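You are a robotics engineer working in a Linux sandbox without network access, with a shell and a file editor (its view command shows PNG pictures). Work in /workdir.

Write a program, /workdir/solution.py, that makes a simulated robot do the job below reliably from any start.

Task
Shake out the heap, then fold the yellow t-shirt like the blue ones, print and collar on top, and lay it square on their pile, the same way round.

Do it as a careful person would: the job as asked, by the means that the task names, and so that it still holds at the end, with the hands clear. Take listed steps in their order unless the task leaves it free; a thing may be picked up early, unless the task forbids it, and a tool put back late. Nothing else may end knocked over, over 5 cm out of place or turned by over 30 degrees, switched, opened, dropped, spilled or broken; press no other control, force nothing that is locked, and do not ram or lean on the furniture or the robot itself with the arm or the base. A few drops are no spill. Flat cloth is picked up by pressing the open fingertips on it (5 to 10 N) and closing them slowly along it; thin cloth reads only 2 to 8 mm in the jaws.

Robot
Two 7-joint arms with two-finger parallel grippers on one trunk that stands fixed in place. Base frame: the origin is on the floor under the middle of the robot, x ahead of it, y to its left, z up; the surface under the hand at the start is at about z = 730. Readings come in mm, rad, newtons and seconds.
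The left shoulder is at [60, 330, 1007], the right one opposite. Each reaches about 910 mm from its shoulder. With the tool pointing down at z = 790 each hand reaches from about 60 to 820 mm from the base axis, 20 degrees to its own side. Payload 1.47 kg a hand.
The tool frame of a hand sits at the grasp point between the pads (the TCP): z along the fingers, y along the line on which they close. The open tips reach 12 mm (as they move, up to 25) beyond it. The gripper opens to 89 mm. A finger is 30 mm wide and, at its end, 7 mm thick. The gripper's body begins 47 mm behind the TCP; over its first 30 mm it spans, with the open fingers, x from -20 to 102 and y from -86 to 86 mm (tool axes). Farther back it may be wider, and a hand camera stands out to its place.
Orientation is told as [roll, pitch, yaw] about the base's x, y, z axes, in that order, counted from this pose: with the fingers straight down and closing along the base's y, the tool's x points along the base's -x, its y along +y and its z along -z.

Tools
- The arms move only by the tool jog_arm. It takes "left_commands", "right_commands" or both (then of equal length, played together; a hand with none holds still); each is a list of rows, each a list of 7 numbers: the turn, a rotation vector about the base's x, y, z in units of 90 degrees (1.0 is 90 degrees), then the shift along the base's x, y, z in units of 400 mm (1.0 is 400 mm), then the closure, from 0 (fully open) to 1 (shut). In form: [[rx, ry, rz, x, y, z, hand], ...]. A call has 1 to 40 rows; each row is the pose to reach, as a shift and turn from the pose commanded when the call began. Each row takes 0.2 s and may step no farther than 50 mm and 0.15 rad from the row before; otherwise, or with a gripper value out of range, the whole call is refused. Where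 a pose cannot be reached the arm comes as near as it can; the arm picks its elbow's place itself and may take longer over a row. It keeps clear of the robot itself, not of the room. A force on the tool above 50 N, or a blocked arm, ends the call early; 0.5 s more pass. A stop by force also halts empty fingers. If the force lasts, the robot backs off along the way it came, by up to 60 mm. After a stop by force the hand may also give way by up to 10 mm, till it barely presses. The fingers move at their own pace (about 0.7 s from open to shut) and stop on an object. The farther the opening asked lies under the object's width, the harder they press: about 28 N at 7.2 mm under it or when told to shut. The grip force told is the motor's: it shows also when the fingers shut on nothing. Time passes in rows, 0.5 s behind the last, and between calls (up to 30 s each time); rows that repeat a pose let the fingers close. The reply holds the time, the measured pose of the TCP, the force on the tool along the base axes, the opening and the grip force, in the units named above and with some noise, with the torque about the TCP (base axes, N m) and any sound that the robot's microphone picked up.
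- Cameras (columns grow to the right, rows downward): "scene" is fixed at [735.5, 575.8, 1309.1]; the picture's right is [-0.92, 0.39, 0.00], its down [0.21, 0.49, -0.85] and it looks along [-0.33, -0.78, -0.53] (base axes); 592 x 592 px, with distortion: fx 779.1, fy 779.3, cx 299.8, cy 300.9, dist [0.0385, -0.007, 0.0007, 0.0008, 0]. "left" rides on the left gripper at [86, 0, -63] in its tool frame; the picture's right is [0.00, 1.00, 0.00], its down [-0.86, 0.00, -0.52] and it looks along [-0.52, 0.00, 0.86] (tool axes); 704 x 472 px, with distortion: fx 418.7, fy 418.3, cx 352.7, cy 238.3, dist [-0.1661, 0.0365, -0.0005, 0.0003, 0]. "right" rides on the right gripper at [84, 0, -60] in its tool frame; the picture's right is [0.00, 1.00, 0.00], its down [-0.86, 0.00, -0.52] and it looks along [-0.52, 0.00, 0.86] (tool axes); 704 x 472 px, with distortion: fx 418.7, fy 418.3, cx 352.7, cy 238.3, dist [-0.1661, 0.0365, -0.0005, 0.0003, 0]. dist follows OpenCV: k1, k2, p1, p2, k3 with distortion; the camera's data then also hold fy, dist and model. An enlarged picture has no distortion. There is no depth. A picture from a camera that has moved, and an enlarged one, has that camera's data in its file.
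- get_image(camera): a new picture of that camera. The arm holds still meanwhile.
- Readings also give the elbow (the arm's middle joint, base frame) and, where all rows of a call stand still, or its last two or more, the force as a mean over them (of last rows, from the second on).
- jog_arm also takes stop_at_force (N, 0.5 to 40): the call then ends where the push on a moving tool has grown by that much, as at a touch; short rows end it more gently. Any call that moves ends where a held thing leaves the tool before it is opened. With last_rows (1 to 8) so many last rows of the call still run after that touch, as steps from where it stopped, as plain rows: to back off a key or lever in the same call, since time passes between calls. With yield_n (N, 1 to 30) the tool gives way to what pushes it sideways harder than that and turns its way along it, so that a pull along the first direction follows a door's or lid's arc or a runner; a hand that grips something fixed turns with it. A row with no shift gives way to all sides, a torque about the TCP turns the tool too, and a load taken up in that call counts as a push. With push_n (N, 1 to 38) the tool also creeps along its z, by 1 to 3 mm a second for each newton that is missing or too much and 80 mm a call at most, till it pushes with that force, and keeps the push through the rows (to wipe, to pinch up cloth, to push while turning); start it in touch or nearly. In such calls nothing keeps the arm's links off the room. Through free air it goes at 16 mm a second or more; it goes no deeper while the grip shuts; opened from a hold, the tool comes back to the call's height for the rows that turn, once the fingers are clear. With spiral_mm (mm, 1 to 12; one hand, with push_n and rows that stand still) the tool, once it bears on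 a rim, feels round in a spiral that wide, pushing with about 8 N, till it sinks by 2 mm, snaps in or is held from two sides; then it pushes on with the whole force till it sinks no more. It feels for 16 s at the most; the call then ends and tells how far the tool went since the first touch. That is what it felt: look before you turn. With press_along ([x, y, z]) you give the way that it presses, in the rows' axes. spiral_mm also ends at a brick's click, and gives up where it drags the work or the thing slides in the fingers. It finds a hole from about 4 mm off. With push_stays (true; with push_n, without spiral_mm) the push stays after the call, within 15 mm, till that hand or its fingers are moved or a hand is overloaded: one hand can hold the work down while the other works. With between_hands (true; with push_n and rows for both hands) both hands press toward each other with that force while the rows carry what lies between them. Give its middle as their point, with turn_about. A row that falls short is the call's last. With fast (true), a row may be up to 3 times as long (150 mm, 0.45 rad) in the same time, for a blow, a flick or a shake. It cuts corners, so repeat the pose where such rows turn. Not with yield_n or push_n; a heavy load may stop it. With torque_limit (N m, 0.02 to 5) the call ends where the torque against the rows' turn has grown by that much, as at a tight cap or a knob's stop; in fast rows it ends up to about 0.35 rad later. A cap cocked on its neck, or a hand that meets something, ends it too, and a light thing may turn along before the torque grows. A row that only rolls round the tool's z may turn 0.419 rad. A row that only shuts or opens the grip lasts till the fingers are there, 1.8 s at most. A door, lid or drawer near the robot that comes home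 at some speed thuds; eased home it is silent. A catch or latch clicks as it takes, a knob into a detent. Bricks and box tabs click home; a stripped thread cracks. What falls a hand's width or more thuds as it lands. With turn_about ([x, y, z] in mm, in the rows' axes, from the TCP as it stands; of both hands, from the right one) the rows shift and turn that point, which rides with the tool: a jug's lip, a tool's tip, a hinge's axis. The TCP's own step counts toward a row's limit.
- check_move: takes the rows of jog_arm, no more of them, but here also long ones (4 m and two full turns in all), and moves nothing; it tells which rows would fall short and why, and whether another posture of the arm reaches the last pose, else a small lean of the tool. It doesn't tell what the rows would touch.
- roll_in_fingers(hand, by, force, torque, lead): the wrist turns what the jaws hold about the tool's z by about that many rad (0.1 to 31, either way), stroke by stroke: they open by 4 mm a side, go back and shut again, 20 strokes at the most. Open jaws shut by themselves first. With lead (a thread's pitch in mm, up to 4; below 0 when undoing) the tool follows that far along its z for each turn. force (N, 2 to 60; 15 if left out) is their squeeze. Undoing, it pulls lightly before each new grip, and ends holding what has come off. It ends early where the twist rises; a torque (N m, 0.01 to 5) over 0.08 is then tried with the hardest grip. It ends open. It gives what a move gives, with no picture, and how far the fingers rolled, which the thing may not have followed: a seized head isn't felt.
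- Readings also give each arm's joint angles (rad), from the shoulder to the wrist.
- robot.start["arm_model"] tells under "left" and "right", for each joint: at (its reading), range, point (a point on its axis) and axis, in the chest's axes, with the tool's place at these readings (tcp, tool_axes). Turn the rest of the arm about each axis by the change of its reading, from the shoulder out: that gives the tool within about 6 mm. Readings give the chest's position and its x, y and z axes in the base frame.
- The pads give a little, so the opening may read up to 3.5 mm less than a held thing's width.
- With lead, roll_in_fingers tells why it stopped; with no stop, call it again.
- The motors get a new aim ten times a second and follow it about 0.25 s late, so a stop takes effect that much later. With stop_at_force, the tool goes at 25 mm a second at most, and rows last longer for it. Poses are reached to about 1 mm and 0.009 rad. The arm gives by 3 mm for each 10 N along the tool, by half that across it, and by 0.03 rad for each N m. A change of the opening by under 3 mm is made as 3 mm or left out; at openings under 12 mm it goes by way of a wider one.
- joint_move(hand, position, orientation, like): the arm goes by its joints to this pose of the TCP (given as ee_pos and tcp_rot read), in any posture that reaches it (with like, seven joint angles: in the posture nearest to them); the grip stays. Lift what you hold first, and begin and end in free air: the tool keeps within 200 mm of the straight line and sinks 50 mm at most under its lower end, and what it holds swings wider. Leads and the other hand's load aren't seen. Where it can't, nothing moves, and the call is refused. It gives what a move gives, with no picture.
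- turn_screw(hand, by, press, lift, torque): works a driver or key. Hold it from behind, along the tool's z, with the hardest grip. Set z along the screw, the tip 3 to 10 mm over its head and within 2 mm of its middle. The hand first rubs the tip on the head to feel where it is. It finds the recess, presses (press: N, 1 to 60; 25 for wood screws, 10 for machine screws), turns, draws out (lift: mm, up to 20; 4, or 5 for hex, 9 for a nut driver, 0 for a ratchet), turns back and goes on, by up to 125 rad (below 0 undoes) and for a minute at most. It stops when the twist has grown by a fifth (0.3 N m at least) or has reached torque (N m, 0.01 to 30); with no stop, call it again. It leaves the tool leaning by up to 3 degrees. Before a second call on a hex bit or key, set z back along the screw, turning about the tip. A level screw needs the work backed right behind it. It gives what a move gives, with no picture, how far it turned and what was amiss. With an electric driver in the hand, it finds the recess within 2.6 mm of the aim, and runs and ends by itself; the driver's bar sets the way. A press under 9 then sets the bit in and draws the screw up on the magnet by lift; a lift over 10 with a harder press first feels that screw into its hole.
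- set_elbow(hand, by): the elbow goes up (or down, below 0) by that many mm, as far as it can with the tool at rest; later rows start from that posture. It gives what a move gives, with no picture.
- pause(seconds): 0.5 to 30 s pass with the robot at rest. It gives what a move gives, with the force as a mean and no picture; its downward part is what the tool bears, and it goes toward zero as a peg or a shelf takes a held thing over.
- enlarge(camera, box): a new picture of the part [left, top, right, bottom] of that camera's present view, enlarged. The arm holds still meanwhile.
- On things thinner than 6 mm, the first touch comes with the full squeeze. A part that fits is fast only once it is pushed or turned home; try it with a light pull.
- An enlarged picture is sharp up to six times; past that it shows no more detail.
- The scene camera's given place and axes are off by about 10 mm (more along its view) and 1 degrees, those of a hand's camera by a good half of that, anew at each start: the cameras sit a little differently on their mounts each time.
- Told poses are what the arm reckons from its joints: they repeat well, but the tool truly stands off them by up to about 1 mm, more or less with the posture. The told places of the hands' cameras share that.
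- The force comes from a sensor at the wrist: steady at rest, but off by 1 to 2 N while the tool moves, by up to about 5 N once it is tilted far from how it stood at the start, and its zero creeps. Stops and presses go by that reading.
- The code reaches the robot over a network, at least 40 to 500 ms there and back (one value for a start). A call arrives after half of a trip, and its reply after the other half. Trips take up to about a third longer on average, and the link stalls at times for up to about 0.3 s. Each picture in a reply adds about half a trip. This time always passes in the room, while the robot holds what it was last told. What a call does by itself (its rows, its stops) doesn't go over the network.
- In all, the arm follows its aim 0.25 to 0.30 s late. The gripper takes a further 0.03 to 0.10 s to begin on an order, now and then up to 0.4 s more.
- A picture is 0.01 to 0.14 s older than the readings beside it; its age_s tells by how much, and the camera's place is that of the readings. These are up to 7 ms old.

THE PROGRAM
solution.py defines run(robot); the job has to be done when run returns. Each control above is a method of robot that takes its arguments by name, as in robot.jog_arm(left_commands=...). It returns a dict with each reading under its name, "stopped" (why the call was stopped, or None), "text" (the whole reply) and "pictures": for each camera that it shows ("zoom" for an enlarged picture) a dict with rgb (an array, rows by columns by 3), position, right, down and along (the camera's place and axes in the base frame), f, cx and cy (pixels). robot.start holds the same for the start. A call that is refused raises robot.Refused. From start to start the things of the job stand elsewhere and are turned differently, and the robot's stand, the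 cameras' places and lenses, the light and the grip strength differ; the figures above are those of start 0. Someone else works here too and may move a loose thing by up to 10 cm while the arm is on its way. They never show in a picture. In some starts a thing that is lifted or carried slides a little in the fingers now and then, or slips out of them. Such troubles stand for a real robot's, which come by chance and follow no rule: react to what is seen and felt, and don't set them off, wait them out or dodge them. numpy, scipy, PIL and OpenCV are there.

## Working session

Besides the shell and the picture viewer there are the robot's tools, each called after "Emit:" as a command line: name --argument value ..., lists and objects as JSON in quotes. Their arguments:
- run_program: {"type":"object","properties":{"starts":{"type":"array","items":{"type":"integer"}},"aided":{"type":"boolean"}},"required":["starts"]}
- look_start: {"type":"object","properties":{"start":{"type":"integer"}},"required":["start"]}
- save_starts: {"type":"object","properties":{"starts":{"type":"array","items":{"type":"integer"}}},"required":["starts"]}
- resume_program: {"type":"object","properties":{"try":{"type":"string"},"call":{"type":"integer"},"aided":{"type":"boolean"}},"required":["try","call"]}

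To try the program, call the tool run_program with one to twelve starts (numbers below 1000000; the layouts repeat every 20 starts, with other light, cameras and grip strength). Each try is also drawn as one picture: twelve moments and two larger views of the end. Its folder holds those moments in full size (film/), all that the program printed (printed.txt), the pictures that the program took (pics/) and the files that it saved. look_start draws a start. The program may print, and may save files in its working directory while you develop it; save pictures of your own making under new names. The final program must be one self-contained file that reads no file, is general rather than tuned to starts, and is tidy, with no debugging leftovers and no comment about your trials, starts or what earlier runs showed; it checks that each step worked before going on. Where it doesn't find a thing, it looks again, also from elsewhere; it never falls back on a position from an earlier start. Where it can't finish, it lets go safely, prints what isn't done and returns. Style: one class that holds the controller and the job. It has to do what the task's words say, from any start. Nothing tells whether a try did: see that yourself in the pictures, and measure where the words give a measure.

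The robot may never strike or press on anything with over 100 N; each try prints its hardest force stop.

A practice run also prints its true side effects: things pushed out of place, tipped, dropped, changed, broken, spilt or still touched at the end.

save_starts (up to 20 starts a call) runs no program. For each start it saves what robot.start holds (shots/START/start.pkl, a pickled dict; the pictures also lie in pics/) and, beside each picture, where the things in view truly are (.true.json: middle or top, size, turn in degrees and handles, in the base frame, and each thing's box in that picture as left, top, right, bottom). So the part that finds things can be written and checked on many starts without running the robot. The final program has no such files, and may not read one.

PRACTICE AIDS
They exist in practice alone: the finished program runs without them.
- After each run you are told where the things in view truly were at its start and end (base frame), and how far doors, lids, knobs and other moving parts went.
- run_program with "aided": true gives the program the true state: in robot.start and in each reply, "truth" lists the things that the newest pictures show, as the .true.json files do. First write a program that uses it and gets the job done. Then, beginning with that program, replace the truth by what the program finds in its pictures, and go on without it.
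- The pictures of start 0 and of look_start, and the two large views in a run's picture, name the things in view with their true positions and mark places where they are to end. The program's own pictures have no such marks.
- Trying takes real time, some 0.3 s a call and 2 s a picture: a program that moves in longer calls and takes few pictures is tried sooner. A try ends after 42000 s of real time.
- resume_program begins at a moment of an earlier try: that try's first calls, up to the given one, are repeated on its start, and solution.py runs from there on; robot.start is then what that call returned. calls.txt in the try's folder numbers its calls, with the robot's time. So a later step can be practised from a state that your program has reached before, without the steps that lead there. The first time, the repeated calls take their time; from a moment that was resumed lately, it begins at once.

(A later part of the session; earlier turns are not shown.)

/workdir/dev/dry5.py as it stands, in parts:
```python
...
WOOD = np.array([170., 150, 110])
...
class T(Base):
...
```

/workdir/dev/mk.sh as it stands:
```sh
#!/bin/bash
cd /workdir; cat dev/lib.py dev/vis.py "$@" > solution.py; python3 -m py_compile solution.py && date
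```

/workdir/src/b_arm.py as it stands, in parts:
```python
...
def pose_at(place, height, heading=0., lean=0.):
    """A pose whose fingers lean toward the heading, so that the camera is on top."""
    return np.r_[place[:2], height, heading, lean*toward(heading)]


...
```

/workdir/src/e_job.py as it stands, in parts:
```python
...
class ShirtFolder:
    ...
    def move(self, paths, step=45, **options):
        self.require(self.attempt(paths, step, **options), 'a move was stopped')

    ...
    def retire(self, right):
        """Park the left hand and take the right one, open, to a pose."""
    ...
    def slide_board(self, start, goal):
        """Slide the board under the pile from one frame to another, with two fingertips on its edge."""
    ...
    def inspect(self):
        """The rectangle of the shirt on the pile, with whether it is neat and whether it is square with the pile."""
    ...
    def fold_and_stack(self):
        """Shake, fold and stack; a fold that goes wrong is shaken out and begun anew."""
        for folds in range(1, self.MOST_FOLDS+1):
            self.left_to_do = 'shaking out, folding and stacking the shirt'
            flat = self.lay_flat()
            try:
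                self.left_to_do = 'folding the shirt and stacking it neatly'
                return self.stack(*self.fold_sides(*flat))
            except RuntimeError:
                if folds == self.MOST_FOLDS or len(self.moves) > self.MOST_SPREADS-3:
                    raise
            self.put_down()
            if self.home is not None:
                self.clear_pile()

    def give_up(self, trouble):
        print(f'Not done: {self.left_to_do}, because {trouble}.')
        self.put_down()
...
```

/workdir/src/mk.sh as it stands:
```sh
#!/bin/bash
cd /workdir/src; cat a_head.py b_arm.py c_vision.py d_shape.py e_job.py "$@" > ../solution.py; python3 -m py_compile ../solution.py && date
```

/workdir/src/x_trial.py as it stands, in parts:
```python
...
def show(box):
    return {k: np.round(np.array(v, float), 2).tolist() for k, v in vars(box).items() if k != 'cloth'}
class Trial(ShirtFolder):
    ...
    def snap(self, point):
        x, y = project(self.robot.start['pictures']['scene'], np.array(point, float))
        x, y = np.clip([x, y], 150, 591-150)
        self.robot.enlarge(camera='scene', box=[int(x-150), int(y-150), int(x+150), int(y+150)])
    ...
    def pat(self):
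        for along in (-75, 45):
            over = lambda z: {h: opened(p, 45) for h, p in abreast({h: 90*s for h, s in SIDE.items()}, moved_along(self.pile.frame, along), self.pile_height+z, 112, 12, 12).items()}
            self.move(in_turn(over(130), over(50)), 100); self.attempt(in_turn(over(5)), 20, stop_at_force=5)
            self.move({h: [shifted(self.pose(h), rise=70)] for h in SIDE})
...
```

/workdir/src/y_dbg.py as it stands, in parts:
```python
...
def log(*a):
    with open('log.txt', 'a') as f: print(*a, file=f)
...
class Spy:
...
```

```bash
cd /workdir/src; cat a_head.py b_arm.py d_shape.py x_trial.py y_dbg.py; cut -c1-300 y_keys.py; cat z_run.py
```

```text
"""Shakes out a heaped t-shirt, folds it and lays it on the pile of folded ones.

Lengths are in mm and angles in degrees, in the base frame.
A hand's pose is [x, y, z, heading, lean x, lean y]: the place of the shut fingertips, the way
that the hand's camera stands out, and the way that the fingers lean from straight down.
A place on the shirt is [u, v]: u runs from the top of the collar to the hem, v across.
"""
from itertools import combinations, permutations
from types import SimpleNamespace

import cv2
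import numpy as np
from scipy import ndimage
from scipy.interpolate import CubicHermiteSpline
from scipy.optimize import least_squares
from scipy.spatial.transform import Rotation

SIDE = {'left': 1, 'right': -1}
SHOULDER = {hand: np.array([60., 330*side, 1007]) for hand, side in SIDE.items()}
TIP = 24.           # from the TCP to the shut fingertips
WRIST = 271.        # from the fingertips to the wrist's centre
FULL_OPENING = 89.
LEAST_SPAN = 152.   # between two upright hands

MAP_CORNER = np.array([1000., 250.])    # far left corner of the overhead map
MAP_SHAPE = (640, 1120)
PIXEL = 1.25

HALF_SHIRT = [(8, 0), (6, 30), (0, 48), (15, 60), (45, 134), (105, 247), (185, 199), (181, 158), (437, 158)]
SHIRT = np.array(HALF_SHIRT+[(u, -v) for u, v in HALF_SHIRT[:0:-1]], float)
SHIRT_LENGTH, HALF_WIDTH = HALF_SHIRT[-1]


# ---------------------------------------------------------------- plane geometry

def unit(vector):
    return np.asarray(vector, float)/max(np.linalg.norm(vector), 1e-9)


def bearing(vector):
    return np.degrees(np.arctan2(vector[1], vector[0]))


def toward(angle):
    return np.array([np.cos(np.radians(angle)), np.sin(np.radians(angle))])


def wrap(angle):
    return (angle+180) % 360-180


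def distance(a, b):
    return np.linalg.norm(np.subtract(a, b), axis=-1)


def to_local(frame, points):
    """Points of the table as seen in a frame [x, y, bearing of its u axis]."""
    return (points-frame[:2])@np.array([toward(frame[2]), toward(frame[2]+90)]).T


def to_table(frame, points):
    return frame[:2]+np.asarray(points, float)@np.array([toward(frame[2]), toward(frame[2]+90)])


# ---------------------------------------------------------------- poses and reach

def pose_at(place, height, heading=0., lean=0.):
    """A pose whose fingers lean toward the heading, so that the camera is on top."""
    return np.r_[place[:2], height, heading, lean*toward(heading)]


def shifted(pose, shift=(0, 0), rise=0.):
    return pose+np.r_[shift, rise, np.zeros(len(pose)-3)]


def opened(pose, opening):
    return np.r_[pose[:6], opening]


def turn_of(pose):
    tilt = Rotation.from_rotvec([pose[5], -pose[4], 0], degrees=True)
    return tilt*Rotation.from_euler('z', 180+pose[3], degrees=True)


def finger_way(poses):
    lean = np.radians(poses[..., 4:6])
    size = np.linalg.norm(lean, axis=-1, keepdims=True)
    return np.concatenate([lean*np.sinc(size/np.pi), -np.cos(size)], -1)


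def tcp_of(pose):
    return pose[:3]-TIP*finger_way(pose)


def view_from(x, y, z, heading=0.):
    """The pose in which a hand's camera looks straight down from that point."""
    pose = pose_at([0, 0], 0, heading, 31)
    pose[:3] = np.array([x, y, z])-turn_of(pose).apply([-85, 0, 61+TIP])
    return pose


def reachable(hand, poses):
    way = finger_way(poses)
    arm = poses[..., :3]-WRIST*way-SHOULDER[hand]
    along = (arm*way).sum(-1)
    return np.hypot(np.linalg.norm(arm-along[..., None]*way, axis=-1)-76, along) < 618


def within_reach(hand, pose):
    """The pose, leaning away from the shoulder as far as is needed to reach it."""
    arm = pose[:3]-SHOULDER[hand]
    full = unit(arm[:2])*(np.degrees(np.arctan2(np.linalg.norm(arm[:2]), -arm[2]))-20)
    trials = np.tile(pose, (26, 1))
    trials[:, 4:6] += np.linspace(0, 1, 26)[:, None]*(full-pose[4:6])
    good = reachable(hand, trials)
    return trials[good.argmax() if good.any() else -1]


def within_twist(stage):
    """The hands' poses, with their headings cut back to what the wrists can turn."""
    outward = {hand: bearing(pose[:2]-SHOULDER[hand][:2]) for hand, pose in stage.items()}
    return {hand: np.r_[pose[:3], np.clip(pose[3], outward[hand]-148, outward[hand]+148), pose[4:]]
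            for hand, pose in stage.items()}


def level_poses(place, height, heading):
    """Poses, ever more leaning, in which both fingertips stand on a level surface at a place."""
    return np.array([pose_at(place+7*toward(heading)*(lean > 0), height+15*np.sin(np.radians(lean)), heading, lean)
                     for lean in range(0, 49, 6)])


def least_leaning(hand, poses):
    good = reachable(hand, poses)
    return poses[good.argmax() if good.any() else len(poses)//2]


def pinch_options(hand, place, out, height, turn=0.):
    """The poses that can pinch at a place, and their costs.

    The fingers best close square to the direction out. The wrist keeps room for a later turn.
    """
    outward = bearing(place-SHOULDER[hand][:2])
    poses, costs = [], []
    for askew in range(-180, 180, 15):
        heading = outward+wrap(out+askew-outward)
        if abs(heading-outward) <= 135 and abs(heading+turn+20*SIDE[hand]) <= 125:
            for pose in level_poses(place, height, heading):
                poses.append(pose)
                costs.append(min(abs(askew), 180-abs(askew))+np.hypot(*pose[4:])+0.05*abs(heading-outward))
    poses = np.reshape(poses, (-1, 6))
    good = reachable(hand, poses)
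    return poses[good], np.array(costs)[good]


def hands_clear(left, right):
    """For all pairs of poses, whether the grippers, their cameras and the arms stay apart."""
    bulk, arms = [], []
    for hand, poses in (('left', left), ('right', right)):
        way = finger_way(poses)
        out = at_height(toward(poses[:, 3]).T, 0)
        out -= way*(out*way).sum(1)[:, None]
        body = poses[:, :3]-85*way
        bulk.append(np.stack([body, body-90*way, body+85*out/np.linalg.norm(out, axis=1)[:, None]], 1))
        wrist = (poses[:, :3]-WRIST*way)[:, None, :2]
        arms.append(wrist+np.linspace(0, 0.7, 6)[:, None]*(SHOULDER[hand][:2]-wrist))
    radii = np.array([72, 55, 35])
    apart = distance(bulk[0][:, None, :, None], bulk[1][None, :, None]) > radii[:, None]+radii
    return apart.all((2, 3)) & (distance(arms[0][:, None, :, None], arms[1][None, :, None]) > 140).all((2, 3))


def pinch_pair(first, second, height, favour=0.):
    """The best poses for pinching two (place, out) holds, one with each hand, or None.

    The hands will afterwards be turned to stand upright, side by side.
    Favour is the cost of not taking the first hold with the left hand.
    """
    best, least = None, np.inf
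    for left, right, extra in ((first, second, 0), (second, first, favour)):
        turn, span = wrap(90-bearing(left[0]-right[0])), max(distance(left[0], right[0])-20, LEAST_SPAN)
        (lefts, left_costs), (rights, right_costs) = (
            pinch_options(hand, *hold, height, turn) for hand, hold in (('left', left), ('right', right)))
        if abs(turn) <= 115 and len(lefts) and len(rights):
            upright = [np.array([pose_at([500, side*span/2], height, heading+turn) for heading in poses[:, 3]])
                       for side, poses in ((1, lefts), (-1, rights))]
            costs = left_costs[:, None]+right_costs+0.2*abs(turn)+extra
            costs[~(hands_clear(lefts, rights) & hands_clear(*upright))] = np.inf
            i, j = np.unravel_index(costs.argmin(), costs.shape)
            if costs[i, j] < least:
                best, least = {'left': lefts[i], 'right': rights[j]}, costs[i, j]
    return best


def abreast(headings, frame, height, span, lean=0., inward=0.):
    """Poses for two hands that stand on either side of a frame, leaning along it and toward each other."""
    return {hand: np.r_[to_table(frame, [0, side*span/2]), height, frame[2]+headings[hand],
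                        lean*toward(frame[2])-side*inward*toward(frame[2]+90)] for hand, side in SIDE.items()}


def in_turn(*stages):
    """Each hand's waypoints, from stages that give a pose for every hand."""
    return {hand: [stage[hand] for stage in stages] for hand in stages[0]}


def moved_along(frame, length):
    return np.r_[to_table(frame, [length, 0]), frame[2]]

def hold_at(cloth, tip, inset=16):
    """Where to pinch a tip of the outline, and the way in which the tip points."""
    out = bearing(tip-cloth.points[distance(cloth.points, tip) < 45].mean(0))
    return tip-inset*toward(out), out


def read_shirt(cloth):
    """The frame and the length of a shirt that lies flat, or None. Its sleeves and its hem may be turned in."""
    if cloth.area < 105000:
        return None
    frame = fit_shirt(cloth)
    local = to_local(frame, cloth.edge)
    across = np.array([-115, -85, -25, 0, 25, 85, 115])
    tops, _ = extents(local, 0, across)
    shoulders = np.abs(tops-np.interp(np.abs(across), *np.array(HALF_SHIRT[:6]).T[::-1]))
    _, hem = extents(local, 0, np.arange(-100, 101, 25))
    low, high = extents(local, 1, np.arange(220, 371, 30))
    sleeves = np.abs(extents(local, 1, [130]))
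    flat = (shoulders.max() < 22 and hem.min() > 370 and np.ptp(hem) < 38 and sleeves.min() > 165
            and (high-low).min() > 270 and (high-low).max() > 304 and np.abs(np.r_[low, high]).max() < HALF_WIDTH+22)
    return SimpleNamespace(frame=frame, length=hem.min()) if flat else None


def read_box(cloth, heading):
    """The rectangle that a folded thing fills. Its frame lies in its middle, u near the heading."""
    angle = cv2.minAreaRect(cloth.edge.astype(np.float32))[2]
    frame = np.r_[cloth.points.mean(0), heading+(angle-heading+45) % 90-45]
    for _ in range(2):
        local = to_local(frame, cloth.edge)
        stations = [np.linspace(*np.percentile(to_local(frame, cloth.points)[:, axis], [12, 88]), 12) for axis in (0, 1)]
        sides, ends = extents(local, 1, stations[0]), extents(local, 0, stations[1])
        limits = np.array([np.median(ends, axis=1), np.median(sides, axis=1)])
        slope = np.median([(side[6:]-side[:6])/(stations[0][6]-stations[0][0]) for side in sides])
        frame = np.r_[to_table(frame, limits.mean(1)), frame[2]+np.degrees(np.arctan(slope))]
    size = np.ptp(limits, axis=1)
    return SimpleNamespace(frame=frame, size=size, fill=cloth.area/size.prod(),
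                           sticking_out=(np.abs(to_local(frame, cloth.edge))-size/2).max())


def read_folded(cloth, heading):
    """The rectangle of a folded shirt, with its collar's tips, and the place of the print in it."""
    box = read_box(cloth, heading)
    collar = to_local(box.frame, cloth.edge)[:, 0].max()-box.size[0]/2
    box.frame, box.size[0] = moved_along(box.frame, collar/2), box.size[0]+collar
    box.cloth, box.emblem = cloth, to_local(box.frame, cloth.pink).sum(0)/max(len(cloth.pink), 1)
    return box


def spreading_holds(cloth, last_held, by_hem):
    """Pairs of tips by which to spread the cloth, the most promising first, as (tip, tip, whole hem).

    Best is the hem. Next best is the tip that hung lowest the last time: it is a true corner of the shirt.
    By_hem tells that the places last held were the hem's corners.
    """
    corners = find_corners(cloth)
    if len(corners) < 2:
        return []
    tips = np.array([corner.tip for corner in corners])
    merit = 0.6*distance(tips, cloth.points.mean(0))+[600*(0.4-max(corner.fill, 0.29)) for corner in corners]
    hem = find_hem(cloth, corners)
    if hem is None and cloth.area > 105000:
        gaps = distance(tips[:, None], to_table(fit_shirt(cloth), [[SHIRT_LENGTH, -HALF_WIDTH], HALF_SHIRT[-1]]))
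        hem = set(gaps.argmin(0)) if gaps.min(0).max() < 85 else None
    held = np.zeros(len(tips), bool)
    if len(last_held) == 2:
        gaps = distance(tips[:, None], last_held)
        held = gaps.min(1) < 60
        depth = np.abs(to_local(np.r_[last_held[0], bearing(last_held[1]-last_held[0])], tips)[:, 1])
        merit[(depth+0.5*merit*~held).argmax()] += 150
        if by_hem and cloth.area > 100000 and gaps.min(0).max() < 60:
            hem = set(gaps.argmin(0))
    ranked = []
    for i, j in combinations(range(len(tips)), 2):
        score = merit[i]+merit[j]+min(distance(tips[i], tips[j]), 260)+1000*({i, j} == hem)-200*(held[i] and held[j])
        ranked.append((score, tips[i], tips[j], {i, j} == hem))
    return [entry[1:] for entry in sorted(ranked, key=lambda entry: -entry[0])]

VARIANTS = {  # start: flip, lift, end, grip
    3: ((60, 258), (150, 145, 10), 4, 52), 23: ((60, 245), (150, 135, 10), 10, 52), 7: ((40, 266), (165, 160, 10), 4, 58),
    27: ((-90, 300), (150, 150, 10), -4, 52), 5: ((75, 262), (135, 135, 10), 4, 58), 1: ((-90, 300), (150, 145, 16), 4, 46),
    0: ((60, 258), (150, 145, 10), 10, 52), 4: ((60, 258), (165, 150, 10), 4, 52), 6: ((45, 255), (150, 140, 10), -4, 58),
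    12: ((60, 258), (150, 145, 4), 4, 52), 13: ((45, 255), (150, 135, 10), 4, 52), 16: ((60, 258), (140, 140, 10), 10, 52)}
CAP = 8500
def show(box):
    return {k: np.round(np.array(v, float), 2).tolist() for k, v in vars(box).items() if k != 'cloth'}
class Trial(ShirtFolder):
    snapping = False
    MOST_FOLDS = 1
    def require(self, condition, trouble):
        if not condition: log('TROUBLE', trouble)
        if trouble not in ("a side didn't fold under", "the sides aren't folded straight"): super().require(condition, trouble)
    def snap(self, point):
        x, y = project(self.robot.start['pictures']['scene'], np.array(point, float))
        x, y = np.clip([x, y], 150, 591-150)
        self.robot.enlarge(camera='scene', box=[int(x-150), int(y-150), int(x+150), int(y+150)])
    def carry(self, paths, step=45):
        try: super().carry(paths, step)
        finally:
            if self.snapping and sys._getframe(1).f_code.co_name != 'pinch':
                self.snap(np.mean([self.pose(h)[:3] for h in paths], 0)*[1, 1, .4]+[0, 0, .6*760])
    def open_further(self, cloth):
        if time.time()-self.robot.t0 > CAP: raise TimeoutError
        move = super().open_further(cloth); log('MOVE', move); return move
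    def hang_up(self, poses, middle, opening):
        log('SPREAD', opening == 32, poses['left'].round().tolist(), poses['right'].round().tolist())
        return super().hang_up(poses, middle, opening)
    def fold_side(self, frame, side, shoulder, hem):
        log('SIDE', side, frame, np.round(shoulder), np.round(hem)); self.snapping = True
        super().fold_side(frame, side, shoulder, hem)
    def fold_sides(self, cloth, frame):
        cloth, strip = super().fold_sides(cloth, frame); log('STRIP', show(strip)); return cloth, strip
    def fetch_pile(self, cloth):
        super().fetch_pile(cloth); log('PILE', self.home, show(self.pile), self.pile_height)
    def lay_on_pile(self, grip, width):
        log('GRIP', grip, width); super().lay_on_pile(grip, width)
    def smooth_hem(self, shirt):
        log('SMOOTH', shirt); return super().smooth_hem(shirt)
    def pat(self):
        for along in (-75, 45):
            over = lambda z: {h: opened(p, 45) for h, p in abreast({h: 90*s for h, s in SIDE.items()}, moved_along(self.pile.frame, along), self.pile_height+z, 112, 12, 12).items()}
            self.move(in_turn(over(130), over(50)), 100); self.attempt(in_turn(over(5)), 20, stop_at_force=5)
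            self.move({h: [shifted(self.pose(h), rise=70)] for h in SIDE})
    def inspect(self):
        packet = super().inspect(); log('PLACED', show(packet), len(packet.cloth.pink), len(self.pile.cloth.pink))
        self.snap([*packet.frame[:2], 790])
        if time.time()-self.robot.t0 < 8500:
            self.pat(); packet = super().inspect(); log('PATTED', show(packet)); self.snap([*packet.frame[:2], 790])
        if self.k in (3, 27) and time.time()-self.robot.t0 < 8500:
            self.clear_pile(); self.look_at_work(); raise TimeoutError
        return packet
    def give_up(self, trouble):
        if self.home is not None and 'shirt' in str(trouble): self.return_pile('yellow')
        super().give_up(trouble)
def run(robot):
    import traceback
    k = start_number(robot)
    spy = Spy(robot); job = spy.job = Trial(spy)
    job.k = k; job.FLIP, job.LIFT, job.END, job.GRIP = VARIANTS[k]
    log('VARIANT', k, VARIANTS[k])
    try: job.run()
    except Exception as e:
        log(traceback.format_exc()); print('FAILED', repr(e))
    print(job.moves)

import time, pickle, sys
np.set_printoptions(precision=1, suppress=True, linewidth=200)
CENTRES = {(521,-155):0,(538,-153):1,(515,-162):2,(516,-151):3,(523,-148):4,(509,-159):5,(528,-148):6,(515,-151):7,(516,-171):8,(515,-178):9,(542,-161):10,(533,-172):12,(533,-150):13,(532,-181):14,(518,-173):15,(531,-174):16,(531,-156):17,(513,-153):18,(539,-154):19}
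def log(*a):
    with open('log.txt', 'a') as f: print(*a, file=f)
def layout(robot):
    t = [t for t in robot.start.get('truth') or [] if 'yellow' in t['name']]
    return CENTRES[min(CENTRES, key=lambda c: np.hypot(c[0]-t[0]['centre'][0], c[1]-t[0]['centre'][1]))] if t else 0
class Spy:
    def __init__(s, robot):
        s.r = robot; s.start = robot.start; s.Refused = robot.Refused; s.t0 = time.time(); s.n = 0; s.calls = 0; s.job = None
    def __getattr__(s, name):
        def call(**kw):
            f = sys._getframe(1); names = []
            while f: names.append(f.f_code.co_name); f = f.f_back
            names = [n for n in names if n not in ('send', 'move', 'attempt', 'carry', 'picture', 'look', 'call', 'snap') and not n.startswith('<')]
            r = getattr(s.r, name)(**kw); s.calls += 1
            if name in ('get_image', 'enlarge'):
                c = 'zoom' if name == 'enlarge' else kw['camera']
                tag = names[1] if names[0] == 'look_at_work' else names[0]
                pickle.dump({**r['pictures'][c], 'truth': r.get('truth'), 'mount': s.job.mount, 'wood': s.job.wood, 'held': s.job.last_held}, open(f'p_{s.n:03d}_{c}_{tag}.pkl', 'wb'))
                if c != 'right': log(f'   pic {s.n} {c} {tag} call {s.calls}', *[f"open {t.get('lies_open')}" for t in r.get('truth') or [] if 'yellow' in t['name']])
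                s.n += 1
            else:
                extra = [l for l in r['text'].split('\n') if not l.startswith(('time_s', 'left_', 'right_', 'chest', 'left joints', 'right joints'))]
                hs = [h for h in SIDE if h+'_commands' in kw or kw.get('hand') == h]
                n = len(kw.get(hs[0]+'_commands', [])) if hs else 0
                log(f"[{r['time_s']:.1f} real {time.time()-s.t0:.0f}] jog {names[0]} n={n}", *[f"{h[0].upper()} {np.array(r[h+'_ee_pos'])} w{r[h+'_gripper_width']} F{r[h+'_force']} q{np.round(r[h+'_joint angles'],1)}" for h in hs], *extra)
            return r
        return call

KEYS = {3: [791.0, 418.7, 418.7, 880.4, 358.5, 1440.2, 412.8, -209.2, 1043.9, 119.6, 111.3, 86.9, 153.5, 140.5, 102.0], 23: [734.1, 418.7, 418.7, 602.5, -529.7, 1433.0, 424.3, -185.3, 1051.5, 146.4, 147.2, 127.3, 155.6, 150.6, 114.4], 8: [791.0, 418.7, 418.7, 821.1, 559.7, 1301.4, 444.6, -127.8, 101
def start_number(robot):
    s = robot.start; p = s['pictures']
    key = [p['scene']['f'], p['right']['f'], p['left']['f'], *p['scene']['position'], *s['right_ee_pos'], *(p[c]['rgb'].mean((0, 1))[i] for c in ('scene', 'right') for i in range(3))]
    return min(KEYS, key=lambda k: distance(KEYS[k], key))


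def run(robot):
    ShirtFolder(robot).run()
```

```bash
cd /workdir/src; cat c_vision.py; cat ../dev/dry5.py
```

```text
# ---------------------------------------------------------------- cameras

def camera_axes(picture):
    return np.array([picture['right'], picture['down'], picture['along']], float)


def remount(picture, error):
    """The picture with its camera shifted and turned by a mounting error (camera axes)."""
    axes = camera_axes(picture)
    right, down, along = Rotation.from_rotvec(error[3:]).as_matrix().T@axes
    return {**picture, 'position': picture['position']+error[:3]@axes, 'right': right, 'down': down, 'along': along}


def project(picture, points):
    local = (np.asarray(points, float)-picture['position'])@camera_axes(picture).T
    depth = np.maximum(local[..., 2], 1e-3)
    x, y = local[..., 0]/depth, local[..., 1]/depth
    k1, k2, p1, p2, k3 = picture.get('dist', [0]*5)
    r2 = np.minimum(x*x+y*y, 4)
    gain = 1+r2*(k1+r2*(k2+r2*k3))
    column = picture['f']*(x*gain+2*p1*x*y+p2*(r2+2*x*x))+picture['cx']
    row = picture.get('fy', picture['f'])*(y*gain+p1*(r2+2*y*y)+2*p2*x*y)+picture['cy']
    return np.where((r2 < 4)[..., None], np.stack([column, row], -1), -1e4)


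def on_plane(picture, rays, height):
    """Where rays, given in the camera's axes, meet a level plane."""
    ways = rays@camera_axes(picture)
    return picture['position'][:2]+ways[:, :2]*(height-picture['position'][2])/ways[:, 2:]


def map_to_table(cells):
    """From [row, column] of the overhead map to [x, y]."""
    return MAP_CORNER-np.asarray(cells, float)*PIXEL


def at_height(points, height):
    return np.concatenate([points, np.full(np.shape(points)[:-1]+(1,), height)], -1)


def overhead(picture, height):
    """The picture redrawn as a map of a level plane."""
    grid = map_to_table(np.moveaxis(np.indices(np.array(MAP_SHAPE)//8+1)*8, 0, -1))
    coarse = project(picture, at_height(grid, height)).astype(np.float32)
    rows, columns = np.indices(MAP_SHAPE, np.float32)/8
    source = cv2.remap(coarse, columns, rows, cv2.INTER_LINEAR)
    return cv2.remap(picture['rgb'], source, None, cv2.INTER_CUBIC)


def sample(image, points):
    """The values of an overhead map at points of the table."""
    cells = np.moveaxis((MAP_CORNER-points)/PIXEL, -1, 0)
    return ndimage.map_coordinates(image, cells, order=1, mode='nearest')


def matching_rays(pictures, table):
    """For each pair of pictures, the rays to the spots that both show."""
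    sift = cv2.SIFT_create(contrastThreshold=0.015, edgeThreshold=8)
    found = []
    for picture in pictures:
        top = overhead(picture, table+30)
        lit = (cv2.blur(top.max(2), (5, 5)) > 45).astype(np.uint8)
        lit[map_to_table(np.arange(MAP_SHAPE[0])[:, None])[:, 0] < 300] = 0
        spots, looks = sift.detectAndCompute(cv2.cvtColor(top, cv2.COLOR_RGB2GRAY), lit)
        places = map_to_table(np.reshape([spot.pt[::-1] for spot in spots], (-1, 2)))
        found.append((places, (at_height(places, table+30)-picture['position'])@camera_axes(picture).T, looks))
    pairs = []
    for i, j in combinations(range(len(pictures)), 2):
        (places_i, rays_i, looks_i), (places_j, rays_j, looks_j) = found[i], found[j]
        if min(len(places_i), len(places_j)) < 4:
            continue
        near = (distance(places_i[:, None], places_j[None]) < 70).astype(np.uint8)
        hits = np.array([(m[0].queryIdx, m[0].trainIdx)
                         for m in cv2.BFMatcher().knnMatch(looks_i, looks_j, 2, mask=near)
                         if len(m) == 2 and m[0].distance < min(0.65*m[1].distance, 220)])
        if len(hits) > 3:
            pairs.append((i, j, rays_i[hits[:, 0]], rays_j[hits[:, 1]]))
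    return pairs


def mounting_error(pictures, table):
    """How a hand's camera sits off its told place, from overlapping pictures of the table."""
    pairs = matching_rays(pictures, table)
    if not pairs:
        return np.zeros(6)
    spread = np.array([5, 5, 0, .01, .01, .01])     # the shift along the view follows from the table's height

    def misses(guess):
        cameras = [remount(picture, guess*spread) for picture in pictures]
        gaps = [0.7*guess]
        for i, j, rays_i, rays_j in pairs:
            across = np.cross(rays_i@camera_axes(cameras[i]), rays_j@camera_axes(cameras[j]))
            gaps.append(across@(cameras[i]['position']-cameras[j]['position'])/np.linalg.norm(across, axis=1))
        return np.concatenate(gaps)

    guess = np.zeros(6)
    for scale in (6, 2, 0.8):
        guess = least_squares(misses, guess, bounds=(-4, 4), loss='cauchy', f_scale=scale).x
    error = guess*spread
    cameras = [remount(picture, error) for picture in pictures]
    rises = []
    for i, j, rays_i, rays_j in pairs:
        rise, miss = crossing_height(cameras[i], rays_i, cameras[j], rays_j, table)
        rises += list(rise[(miss < 2) & (np.abs(rise) < 22)])
    if len(rises) > 20:
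        error[2] += np.median(rises)
    return error


def crossing_height(first, first_rays, second, second_rays, level):
    """How far above a level the rays of two cameras cross, and by how much they miss each other."""
    gap, raised = (on_plane(first, first_rays, z)-on_plane(second, second_rays, z) for z in (level, level+1))
    slope = raised-gap
    rise = -(gap*slope).sum(1)/(slope*slope).sum(1)
    return rise, np.linalg.norm(gap+rise[:, None]*slope, axis=1)


# ---------------------------------------------------------------- finding cloth

def disc(radius):
    size = 2*round(radius/PIXEL)+1
    return cv2.getStructuringElement(cv2.MORPH_ELLIPSE, (size, size))


def table_colour(top):
    return np.median(top[::4, ::4][top[::4, ::4].max(2) > 80], axis=0)


def colour_masks(image, wood):
    """The yellow, blue, pink and teal parts of a picture, judged against the table's colour."""
    smooth = cv2.GaussianBlur(image.astype(np.float32), (0, 0), 0.8)+1
    red, green, blue = np.moveaxis(smooth/(wood/wood.max()).astype(np.float32), -1, 0)
    lit = smooth.max(2) > 30
    paleness = blue/np.minimum(red, green)
    sure = lit & (paleness < 0.6) & (green > 0.75*red)
    limit = (1+np.median(paleness[sure]))/2 if sure.any() else 0
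    return SimpleNamespace(
        yellow=lit & (paleness < limit) & (green > 0.7*red),
        blue=lit & (blue > 1.7*red) & (blue > 1.6*green),
        pink=lit & (green < 0.72*red) & (blue > 1.25*green),
        teal=lit & (green > 1.35*red) & (blue < 1.6*green))


def find_cloth(top, wood, colour):
    """The largest patch of cloth of that colour in an overhead map, or None."""
    masks = colour_masks(top, wood)
    cloth = cv2.morphologyEx(getattr(masks, colour).astype(np.uint8), cv2.MORPH_OPEN, disc(1.5))
    printed = (masks.pink | masks.teal) & (cv2.dilate(cloth, np.ones((31, 31), np.uint8)) > 0)
    cloth = cv2.morphologyEx(cloth | printed, cv2.MORPH_CLOSE, disc(3))
    outlines = cv2.findContours(cloth, cv2.RETR_EXTERNAL, cv2.CHAIN_APPROX_NONE)[0]
    outline = max(outlines, key=cv2.contourArea, default=None)
    if outline is None or cv2.contourArea(outline)*PIXEL**2 < 8000:
        return None
    mask = cv2.drawContours(np.zeros_like(cloth), [outline], 0, 1, cv2.FILLED)
    edge = even_loop(map_to_table(outline[:, 0, ::-1]))
    along = np.roll(edge, -4, 0)-np.roll(edge, 4, 0)
    inward = np.c_[-along[:, 1], along[:, 0]]/np.maximum(np.linalg.norm(along, axis=1), 1e-6)[:, None]
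    shade = np.log(top[..., :2].sum(2, dtype=np.float32)+10)
    return SimpleNamespace(
        top=top, mask=mask, edge=edge, inward=inward, area=mask.sum()*PIXEL**2,
        points=map_to_table(np.argwhere(mask[::2, ::2])*2),
        pink=map_to_table(np.argwhere(masks.pink & (mask > 0))),
        printed=map_to_table(np.argwhere(printed & (mask > 0))),
        lines=cv2.GaussianBlur(shade, (0, 0), 3.5/PIXEL)-cv2.GaussianBlur(shade, (0, 0), 1.2/PIXEL))


def even_loop(points):
    """A closed outline, smoothed, running anticlockwise in steps of 2 mm."""
    if cv2.contourArea(points.astype(np.float32), True) < 0:
        points = points[::-1]
    points = ndimage.gaussian_filter1d(points, 1.5, axis=0, mode='wrap')
    points = np.r_[points, points[:1]]
    run = np.r_[0, np.cumsum(distance(points[1:], points[:-1]))]
    steps = np.arange(0, run[-1], 2)
    return np.stack([np.interp(steps, run, column) for column in points.T], -1)


def find_corners(cloth):
    """The outline's corners: their place, their way out and how much of a circle round them is cloth."""
    kernel = disc(30).astype(np.float32)
    fill = sample(cv2.filter2D(cloth.mask.astype(np.float32), -1, kernel/kernel.sum()), cloth.edge)
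    corners = []
    for i in np.flatnonzero((fill == ndimage.minimum_filter1d(fill, 25, mode='wrap')) & (fill < 0.41)):
        tip = cloth.edge[i]
        out = tip-cloth.points[distance(cloth.points, tip) < 45].mean(0)
        corners.append(SimpleNamespace(index=i, tip=tip, out=bearing(out), fill=fill[i]))
    return corners


def find_stitching(cloth):
    """For each point of the outline, whether a hem's line of stitches runs just inside it."""
    depths = np.arange(9, 19)
    darkness = sample(cloth.lines, cloth.edge[:, None]+cloth.inward[:, None]*depths[:, None])
    return ndimage.uniform_filter1d(darkness, 9, axis=0, mode='wrap').max(1) > 0.028


def find_hem(cloth, corners):
    """The numbers of the two corners between which the whole hem is seen to run, or None."""
    stitched = find_stitching(cloth)
    hem, best = None, 0.65
    for i, j in permutations(range(len(corners)), 2):
        first, last = corners[i], corners[j]
        part = (first.index+np.arange((last.index-first.index) % len(cloth.edge))) % len(cloth.edge)
        length = distance(first.tip, last.tip)
        bow = np.abs(to_local(np.r_[first.tip, bearing(last.tip-first.tip)], cloth.edge[part])[:, 1]).max()
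        if 250 < length < 345 and bow < 6+0.07*length and stitched[part[5:-5]].mean() > best:
            hem, best = {i, j}, stitched[part[5:-5]].mean()
    return hem


def fit_shirt(cloth):
    """The frame in which the pattern of a flat shirt best fits the outline."""
    margin = np.array([200, 400])
    drawing = cv2.polylines(np.ones((850, 800), np.uint8), [np.int32(SHIRT+margin)[:, ::-1].copy()], True, 0)
    gaps = cv2.distanceTransform(drawing, cv2.DIST_L2, 5)
    edge = cloth.edge[::3]

    def misses(frame):
        return ndimage.map_coordinates(gaps, (to_local(frame, edge)+margin).T, order=1, mode='nearest')

    guesses = [np.r_[cloth.points.mean(0)-205*toward(angle), angle] for angle in range(0, 360, 10)]
    fits = []
    for frame in sorted(guesses, key=lambda frame: np.minimum(misses(frame), 40).mean())[:4]:
        for scale in (15, 4):
            fit = least_squares(misses, frame, loss='cauchy', f_scale=scale, x_scale=[1, 1, .2], max_nfev=25)
            frame = fit.x
        fits.append(fit)
    return min(fits, key=lambda fit: fit.cost).x


def extents(points, axis, stations):
    """How far the points reach, both ways, along one axis at given stations of the other."""
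    reach = [points[np.abs(points[:, 1-axis]-station) < 3, axis] for station in stations]
    return np.array([(part.min(), part.max()) if len(part) else (np.inf, -np.inf) for part in reach]).T

import sys; sys.path.insert(0,'/workdir/dev')
from mock import *
import cv2, json, time, re, traceback
os.makedirs('/tmp/mock',exist_ok=True); os.chdir('/tmp/mock'); open('log.txt','w')
exec(compile(open('/workdir/solution.py').read(),'solution.py','exec'))
WOOD = np.array([170., 150, 110])
def cell(p): return np.int32(((MAP_CORNER-p)/PIXEL)[..., ::-1].round())
def synth(frame, poly, colour='yellow', face=True):
    top = np.full(MAP_SHAPE+(3,), WOOD, np.uint8)
    cv2.fillPoly(top, [cell(to_table(frame, poly))], (190, 150, 40) if colour=='yellow' else (30,50,150))
    if face: cv2.circle(top, tuple(map(int,cell(to_table(frame,[141,-35])))), 18, (200,40,120), -1)
    c=find_cloth(top, WOOD, colour); return c
w,h=88,82
ONE=lambda s: np.array([(8,0),(0,48),(30,w),(437,h)]+[(u,-v) for u,v in HALF_SHIRT[:0:-1]], float)*[1,s]
STRIP=np.array([(8,0),(0,48),(20,w),(437,h),(437,-h),(20,-w),(0,-48)], float)
PACK=np.array([(8,0),(0,48),(10,w),(216,w),(216,-w),(10,-w),(0,-48)], float)
def clothof(f,h=735):
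    z=pickle.load(open(f,'rb')); return find_cloth(overhead(remount(z,z['mount']),h),z['wood'],'yellow')
Base=globals().get('Trial',ShirtFolder)
class T(Base):
    MOST_FOLDS=2
    def holds(s,h): return s.opening[h]==0
    def look(s,colour,height,views):
        s.retire(views[0]); who=sys._getframe(1).f_code.co_name
        top=np.r_[to_table(s.true,[108,0]),s.true[2]+180]
        if colour=='blue': return synth(top,PACK,'blue')
        if who=='inspect': return synth(top+np.r_[s.errs.pop(0),0,0],PACK)
        if who=='return_pile': return synth(top,PACK)
        c=s.seq.pop(0)
        return synth(top,PACK) if c is None else c
    def slide_board(s,a,b): super().slide_board(a,b); s.true=np.array(b,float)
    def front_faces_away(s,m): super().front_faces_away(m); return s.away.pop(0)
    def put_down(s): print('put_down', traceback.format_exc().strip().split('\n')[-1]); super().put_down()
def one(st):
    m=Mock(st,[f'/workdir/runs/005_start0/p_0{i}_v{i}.pkl' for i in range(4)]); m.last=m.start['pictures']['scene']
    m.say=lambda t,m=m,seen=set():(m.calls in seen) or (seen.add(m.calls),print(st,t[:130],[f.name for f in traceback.extract_stack() if f.filename=='solution.py'][-9:-4]))
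    spy=Spy(m); job=spy.job=T(spy)
    for hand in SIDE: job.unwind(hand)
    rng=np.random.default_rng(st)
    job.true=np.array([480,-780,rng.uniform(-30,30)]); job.pile=job.find_pile(job.true); print(st,'pile',job.pile.frame,job.pile.size,job.pile.emblem)
    def laid(e=1):
        th=-8+e*rng.uniform(-8,8); return np.r_[np.array([325,-100])+e*rng.uniform(-20,20,2)+437*toward(th),th+180]
    f1=laid(); f2=np.r_[np.array([520,20])-437*toward(80),80]; f3=laid(); f4=laid()
    seq=lambda f:[synth(f,SHIRT),synth(f,ONE(-1)),synth(f,STRIP),synth(f,STRIP)]
    heap=clothof(sorted(glob.glob(f'/workdir/runs/007_start{st%20}/p_*zoom_lay_flat.pkl'))[0])
    job.seq=[heap,synth(f1,SHIRT,face=False),synth(f2,SHIRT),synth(f3,np.minimum(SHIRT,[395,999]))]+seq(f3)+[None,heap]+seq(f4)
    job.away=[False,True,True]; job.errs=[35,35,5,5]; job.k=0
    global find_hem
    def find_hem(cloth,corners):
        if cloth.area<120000: return None
        e=to_table(fit_shirt(cloth),[[437,158],[437,-158]]); return set(distance(np.array([c.tip for c in corners])[:,None],e).argmin(0))
    job.get_ready=job.measure_pile=lambda:None
    job.run(); print(st,job.moves,round(m.t),'s',m.calls,'calls')
from multiprocessing import Pool
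Pool(2).map(one,list(map(int,sys.argv[1:])))
```

```bash
cd /workdir/src; python3 - <<'E'
import re
s=open('e_job.py').read()
s=s.replace("""            if self.home is not None:
                self.slide_board(self.pile.frame, self.home)
            self.retire(self.PARK['right'])
        except RuntimeError as more:""","""            if self.home is not None:
                self.retire(self.WORK_VIEWS[1])
                self.slide_board(self.pile.frame, self.home)
            self.retire(self.PARK['right'])
        except RuntimeError as more:""")
open('e_job.py','w').write(s)
s=open('x_trial.py').read()
s=s.replace("""    def pat(self):
        for along""","""    def pat(self):
        self.retire(self.PARK['right'])
        self.move({'left': [pose_at([480, 0], 1000, 50)], 'right': [pose_at([450, -400], 1000, -40)]}, 100)
        for along""")
s=s.replace("""            self.pat(); packet = super().inspect(); log('PATTED', show(packet)); self.snap([*packet.frame[:2], 790])""","""            try: self.pat()
            except RuntimeError: pass
            packet = super().inspect(); log('PATTED', show(packet)); self.snap([*packet.frame[:2], 790])""")
open('x_trial.py','w').write(s)
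s=open('../dev/dry5.py').read()
s=s.replace("spy=Spy(m); job=spy.job=T(spy)","spy=Spy(m); job=spy.job=T(spy); job.wood=WOOD")
open('../dev/dry5.py','w').write(s)
E
./mk.sh y_dbg.py y_keys.py x_trial.py; cd ../dev; time python3 -u dry5.py 3 9 5 8 1 7 2>&1 | cut -c1-260 | tail -60
```

```text
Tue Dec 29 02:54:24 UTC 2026
3 pile [ 479.9 -780.1  -24.7] [216.  176.3] [-32.9  35.9]
9 pile [ 480.  -779.9   22.1] [216.1 176.9] [-33.1  34.9]
put_down NoneType: None
put_down NoneType: None
9 ['shaken', 'turned', 'laid', 'smoothed', 'shaken'] 312 s 150 calls
5 pile [ 479.8 -780.1   18.2] [215.5 175.9] [-33.2  34.6]
3 ['shaken', 'turned', 'laid', 'smoothed', 'shaken'] 314 s 150 calls
8 pile [ 480.  -779.9  -10.3] [216.1 176.4] [-32.9  34.6]
put_down NoneType: None
put_down NoneType: None
5 ['shaken', 'turned', 'laid', 'smoothed', 'shaken'] 314 s 150 calls
1 pile [ 479.9 -779.9    0.8] [216.1 175.1] [-33.2  35.3]
8 ['shaken', 'turned', 'laid', 'smoothed', 'shaken'] 313 s 150 calls
7 pile [ 480.2 -780.     7.3] [216.1 176.8] [-33.6  34.5]
put_down NoneType: None
1 ['shaken', 'turned', 'laid', 'smoothed', 'shaken'] 313 s 150 calls
multiprocessing.pool.RemoteTraceback: 
"""
Traceback (most recent call last):
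  File "/workdir/dev/dry5.py", line 45, in one
    heap=clothof(sorted(glob.glob(f'/workdir/runs/007_start{st%20}/p_*zoom_lay_flat.pkl'))[0])
                 ~~~~~~~~~~~~~~~~~~~~~~~~~~~~~~~~~~~~~~~~~~~~~~~~~~~~~~~~~~~~~~~~~~~~~~~~~^^^
IndexError: list index out of range
"""

The above exception was the direct cause of the following exception:

Traceback (most recent call last):
  File "/workdir/dev/dry5.py", line 55, in <module>
    Pool(2).map(one,list(map(int,sys.argv[1:])))
    ~~~~~~~~~~~^^^^^^^^^^^^^^^^^^^^^^^^^^^^^^^^^
IndexError: list index out of range
real	0m21.237s
user	0m37.737s
sys	0m0.610s
```

Emit:
run_program --starts '[3,23,7,27,5,1,0,4,6,12,13,16]' --aided true

```text
start 3: the program ran to its end; ended at 283 s after 142 calls; force stops 0; side effects: none; picture: runs/015_start3/film.png
truly, at the start (base frame, mm): yellow t-shirt middle [516.0, -151.0, 757.0], its own corners (two of the hem, then the upper outer ends) [[506.0, -145.0, 731.0], [537.0, -195.0, 731.0], [557.0, -230.0, 732.0], [469.0, -71.0, 731.0]], the middle of its top edge [507.0, -258.0, 733.0], 24% lying open
truly, at the end (base frame, mm): yellow t-shirt middle [522.0, -16.0, 763.0], its own corners (two of the hem, then the upper outer ends) [[591.0, 32.0, 738.0], [601.0, -60.0, 731.0], [578.0, 22.0, 780.0], [507.0, -29.0, 731.0]], the middle of its top edge [626.0, 1.0, 758.0], 18% lying open
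FAILED TimeoutError()
['shaken', 'laid', 'smoothed']

start 23: the program ran to its end; ended at 306 s after 140 calls; force stops 0; side effects: none; picture: runs/015_start23/film.png
truly, at the start (base frame, mm): yellow t-shirt middle [516.0, -151.0, 757.0], its own corners (two of the hem, then the upper outer ends) [[506.0, -145.0, 731.0], [537.0, -195.0, 731.0], [557.0, -230.0, 732.0], [469.0, -71.0, 731.0]], the middle of its top edge [507.0, -258.0, 733.0], 24% lying open
truly, at the end (base frame, mm): yellow t-shirt middle [452.0, -205.0, 738.0], its own corners (two of the hem, then the upper outer ends) [[624.0, -19.0, 743.0], [683.0, -303.0, 732.0], [466.0, -349.0, 733.0], [364.0, -72.0, 757.0]], the middle of its top edge [362.0, -271.0, 748.0], 69% lying open
FAILED TimeoutError()
['shaken', 'laid', 'smoothed', 'shaken', 'failed', 'laid', 'smoothed', 'shaken', 'laid', 'laid', 'laid', 'smoothed', 'shaken']

start 7: the program ran to its end; ended at 305 s after 124 calls; force stops 0; side effects: none; picture: runs/015_start7/film.png
truly, at the start (base frame, mm): yellow t-shirt middle [515.0, -151.0, 757.0], its own corners (two of the hem, then the upper outer ends) [[506.0, -146.0, 731.0], [537.0, -195.0, 731.0], [558.0, -230.0, 732.0], [468.0, -72.0, 731.0]], the middle of its top edge [508.0, -258.0, 733.0], 24% lying open
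truly, at the end (base frame, mm): yellow t-shirt middle [501.0, -126.0, 734.0], its own corners (two of the hem, then the upper outer ends) [[369.0, 17.0, 754.0], [259.0, -216.0, 737.0], [579.0, -231.0, 731.0], [660.0, 85.0, 736.0]], the middle of its top edge [694.0, -175.0, 732.0], 89% lying open
FAILED TimeoutError()
['shaken', 'laid', 'smoothed', 'shaken', 'shaken', 'shaken', 'shaken', 'shaken', 'laid', 'smoothed', 'laid']

start 27: the program ran to its end; ended at 329 s after 147 calls; force stops 0; side effects: none; picture: runs/015_start27/film.png
truly, at the start (base frame, mm): yellow t-shirt middle [515.0, -151.0, 757.0], its own corners (two of the hem, then the upper outer ends) [[506.0, -146.0, 731.0], [537.0, -195.0, 731.0], [558.0, -230.0, 732.0], [468.0, -72.0, 731.0]], the middle of its top edge [508.0, -258.0, 733.0], 24% lying open
truly, at the end (base frame, mm): yellow t-shirt middle [501.0, -26.0, 759.0], its own corners (two of the hem, then the upper outer ends) [[478.0, -80.0, 731.0], [494.0, -137.0, 743.0], [552.0, 9.0, 755.0], [569.0, -26.0, 763.0]], the middle of its top edge [607.0, -7.0, 740.0], 21% lying open
FAILED TimeoutError()
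['shaken', 'laid', 'laid']

start 5: the program ran to its end; ended at 314 s after 137 calls; force stops 0; side effects: none; picture: runs/015_start5/film.png
truly, at the start (base frame, mm): yellow t-shirt middle [509.0, -159.0, 757.0], its own corners (two of the hem, then the upper outer ends) [[499.0, -159.0, 731.0], [552.0, -183.0, 731.0], [588.0, -201.0, 732.0], [426.0, -119.0, 731.0]], the middle of its top edge [562.0, -252.0, 733.0], 24% lying open
truly, at the end (base frame, mm): yellow t-shirt middle [462.0, -805.0, 793.0], its own corners (two of the hem, then the upper outer ends) [[581.0, -771.0, 792.0], [537.0, -878.0, 789.0], [520.0, -819.0, 793.0], [501.0, -805.0, 789.0]], the middle of its top edge [559.0, -853.0, 784.0], 31% lying open
Not done: folding the shirt and stacking it neatly, because the shirt isn't folded neatly.
['shaken', 'laid', 'laid', 'smoothed']

start 1: the program ran to its end; ended at 299 s after 121 calls; force stops 0; side effects: none; picture: runs/015_start1/film.png
truly, at the start (base frame, mm): yellow t-shirt middle [538.0, -153.0, 757.0], its own corners (two of the hem, then the upper outer ends) [[542.0, -144.0, 731.0], [496.0, -181.0, 731.0], [465.0, -205.0, 732.0], [610.0, -97.0, 731.0]], the middle of its top edge [431.0, -160.0, 733.0], 25% lying open
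truly, at the end (base frame, mm): yellow t-shirt middle [489.0, -169.0, 738.0], its own corners (two of the hem, then the upper outer ends) [[351.0, -64.0, 770.0], [360.0, -318.0, 767.0], [649.0, -285.0, 746.0], [542.0, -74.0, 749.0]], the middle of its top edge [676.0, -130.0, 732.0], 67% lying open
FAILED TimeoutError()
['shaken', 'laid', 'laid', 'smoothed', 'shaken', 'laid', 'laid', 'laid', 'shaken', 'shaken']

start 0: the program ran to its end; ended at 354 s after 159 calls; force stops 0; side effects: none; picture: runs/015_start0/film.png
truly, at the start (base frame, mm): yellow t-shirt middle [521.0, -155.0, 758.0], its own corners (two of the hem, then the upper outer ends) [[490.0, -97.0, 732.0], [448.0, -178.0, 732.0], [449.0, -219.0, 731.0], [549.0, -66.0, 731.0]], the middle of its top edge [575.0, -241.0, 732.0], 21% lying open
truly, at the end (base frame, mm): yellow t-shirt middle [466.0, -723.0, 798.0], its own corners (two of the hem, then the upper outer ends) [[543.0, -643.0, 791.0], [545.0, -790.0, 790.0], [510.0, -688.0, 805.0], [511.0, -713.0, 793.0]], the middle of its top edge [577.0, -693.0, 784.0], 31% lying open
Not done: folding the shirt and stacking it neatly, because the shirt isn't folded neatly.
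['shaken', 'shaken', 'shaken', 'turned', 'shaken', 'shaken', 'laid', 'smoothed']

start 4: the program ran to its end; ended at 309 s after 132 calls; force stops 0; side effects: none; picture: runs/015_start4/film.png
truly, at the start (base frame, mm): yellow t-shirt middle [523.0, -148.0, 757.0], its own corners (two of the hem, then the upper outer ends) [[517.0, -139.0, 731.0], [522.0, -197.0, 731.0], [523.0, -238.0, 732.0], [518.0, -56.0, 731.0]], the middle of its top edge [467.0, -239.0, 733.0], 24% lying open
truly, at the end (base frame, mm): yellow t-shirt middle [456.0, -234.0, 737.0], its own corners (two of the hem, then the upper outer ends) [[650.0, -67.0, 733.0], [678.0, -381.0, 733.0], [468.0, -380.0, 734.0], [309.0, -58.0, 747.0]], the middle of its top edge [366.0, -277.0, 741.0], 71% lying open
FAILED TimeoutError()
['shaken', 'laid', 'smoothed', 'shaken', 'shaken', 'shaken', 'laid', 'smoothed', 'shaken', 'laid', 'smoothed', 'shaken']

start 6: the program ran to its end; ended at 234 s after 120 calls; force stops 0; side effects: none; picture: runs/015_start6/film.png
truly, at the start (base frame, mm): yellow t-shirt middle [528.0, -148.0, 757.0], its own corners (two of the hem, then the upper outer ends) [[525.0, -138.0, 731.0], [512.0, -195.0, 731.0], [502.0, -234.0, 732.0], [550.0, -59.0, 731.0]], the middle of its top edge [447.0, -219.0, 733.0], 24% lying open; die sandwich leaflet middle [959.0, 386.0, 863.0], turned -90.0 degrees
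truly, at the end (base frame, mm): yellow t-shirt middle [496.0, -770.0, 794.0], its own corners (two of the hem, then the upper outer ends) [[580.0, -680.0, 777.0], [589.0, -812.0, 792.0], [547.0, -746.0, 797.0], [536.0, -782.0, 798.0]], the middle of its top edge [605.0, -774.0, 784.0], 29% lying open
Not done: folding the shirt and stacking it neatly, because the shirt isn't folded neatly.
['shaken', 'laid']

start 12: the program ran to its end; ended at 297 s after 115 calls; force stops 0; side effects: none; picture: runs/015_start12/film.png
truly, at the start (base frame, mm): yellow t-shirt middle [533.0, -172.0, 758.0], its own corners (two of the hem, then the upper outer ends) [[585.0, -212.0, 732.0], [589.0, -120.0, 732.0], [571.0, -84.0, 731.0], [545.0, -265.0, 731.0]], the middle of its top edge [447.0, -117.0, 732.0], 20% lying open
truly, at the end (base frame, mm): yellow t-shirt middle [420.0, -222.0, 735.0], its own corners (two of the hem, then the upper outer ends) [[359.0, 23.0, 755.0], [567.0, -25.0, 742.0], [600.0, -372.0, 743.0], [466.0, -261.0, 744.0]], the middle of its top edge [344.0, -416.0, 733.0], 69% lying open
FAILED TimeoutError()
['shaken', 'shaken', 'shaken', 'turned', 'failed', 'laid', 'laid', 'laid', 'shaken']

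start 13: the program ran to its end; ended at 236 s after 124 calls; force stops 0; side effects: none; picture: runs/015_start13/film.png
truly, at the start (base frame, mm): yellow t-shirt middle [533.0, -150.0, 757.0], its own corners (two of the hem, then the upper outer ends) [[533.0, -139.0, 731.0], [504.0, -190.0, 731.0], [484.0, -225.0, 732.0], [579.0, -70.0, 731.0]], the middle of its top edge [435.0, -195.0, 733.0], 25% lying open
truly, at the end (base frame, mm): yellow t-shirt middle [505.0, -726.0, 794.0], its own corners (two of the hem, then the upper outer ends) [[569.0, -628.0, 787.0], [602.0, -750.0, 787.0], [563.0, -731.0, 793.0], [555.0, -703.0, 797.0]], the middle of its top edge [608.0, -707.0, 784.0], 31% lying open
['shaken', 'laid', 'smoothed']

start 16: the program ran to its end; ended at 297 s after 145 calls; force stops 0; side effects: none; picture: runs/015_start16/film.png
truly, at the start (base frame, mm): yellow t-shirt middle [531.0, -174.0, 758.0], its own corners (two of the hem, then the upper outer ends) [[573.0, -224.0, 732.0], [598.0, -136.0, 732.0], [588.0, -96.0, 731.0], [521.0, -267.0, 731.0]], the middle of its top edge [460.0, -100.0, 732.0], 21% lying open
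truly, at the end (base frame, mm): yellow t-shirt middle [502.0, -842.0, 797.0], its own corners (two of the hem, then the upper outer ends) [[575.0, -764.0, 787.0], [599.0, -879.0, 789.0], [554.0, -853.0, 797.0], [542.0, -839.0, 797.0]], the middle of its top edge [600.0, -793.0, 784.0], 28% lying open
['failed', 'shaken', 'shaken', 'shaken', 'shaken', 'laid']
```

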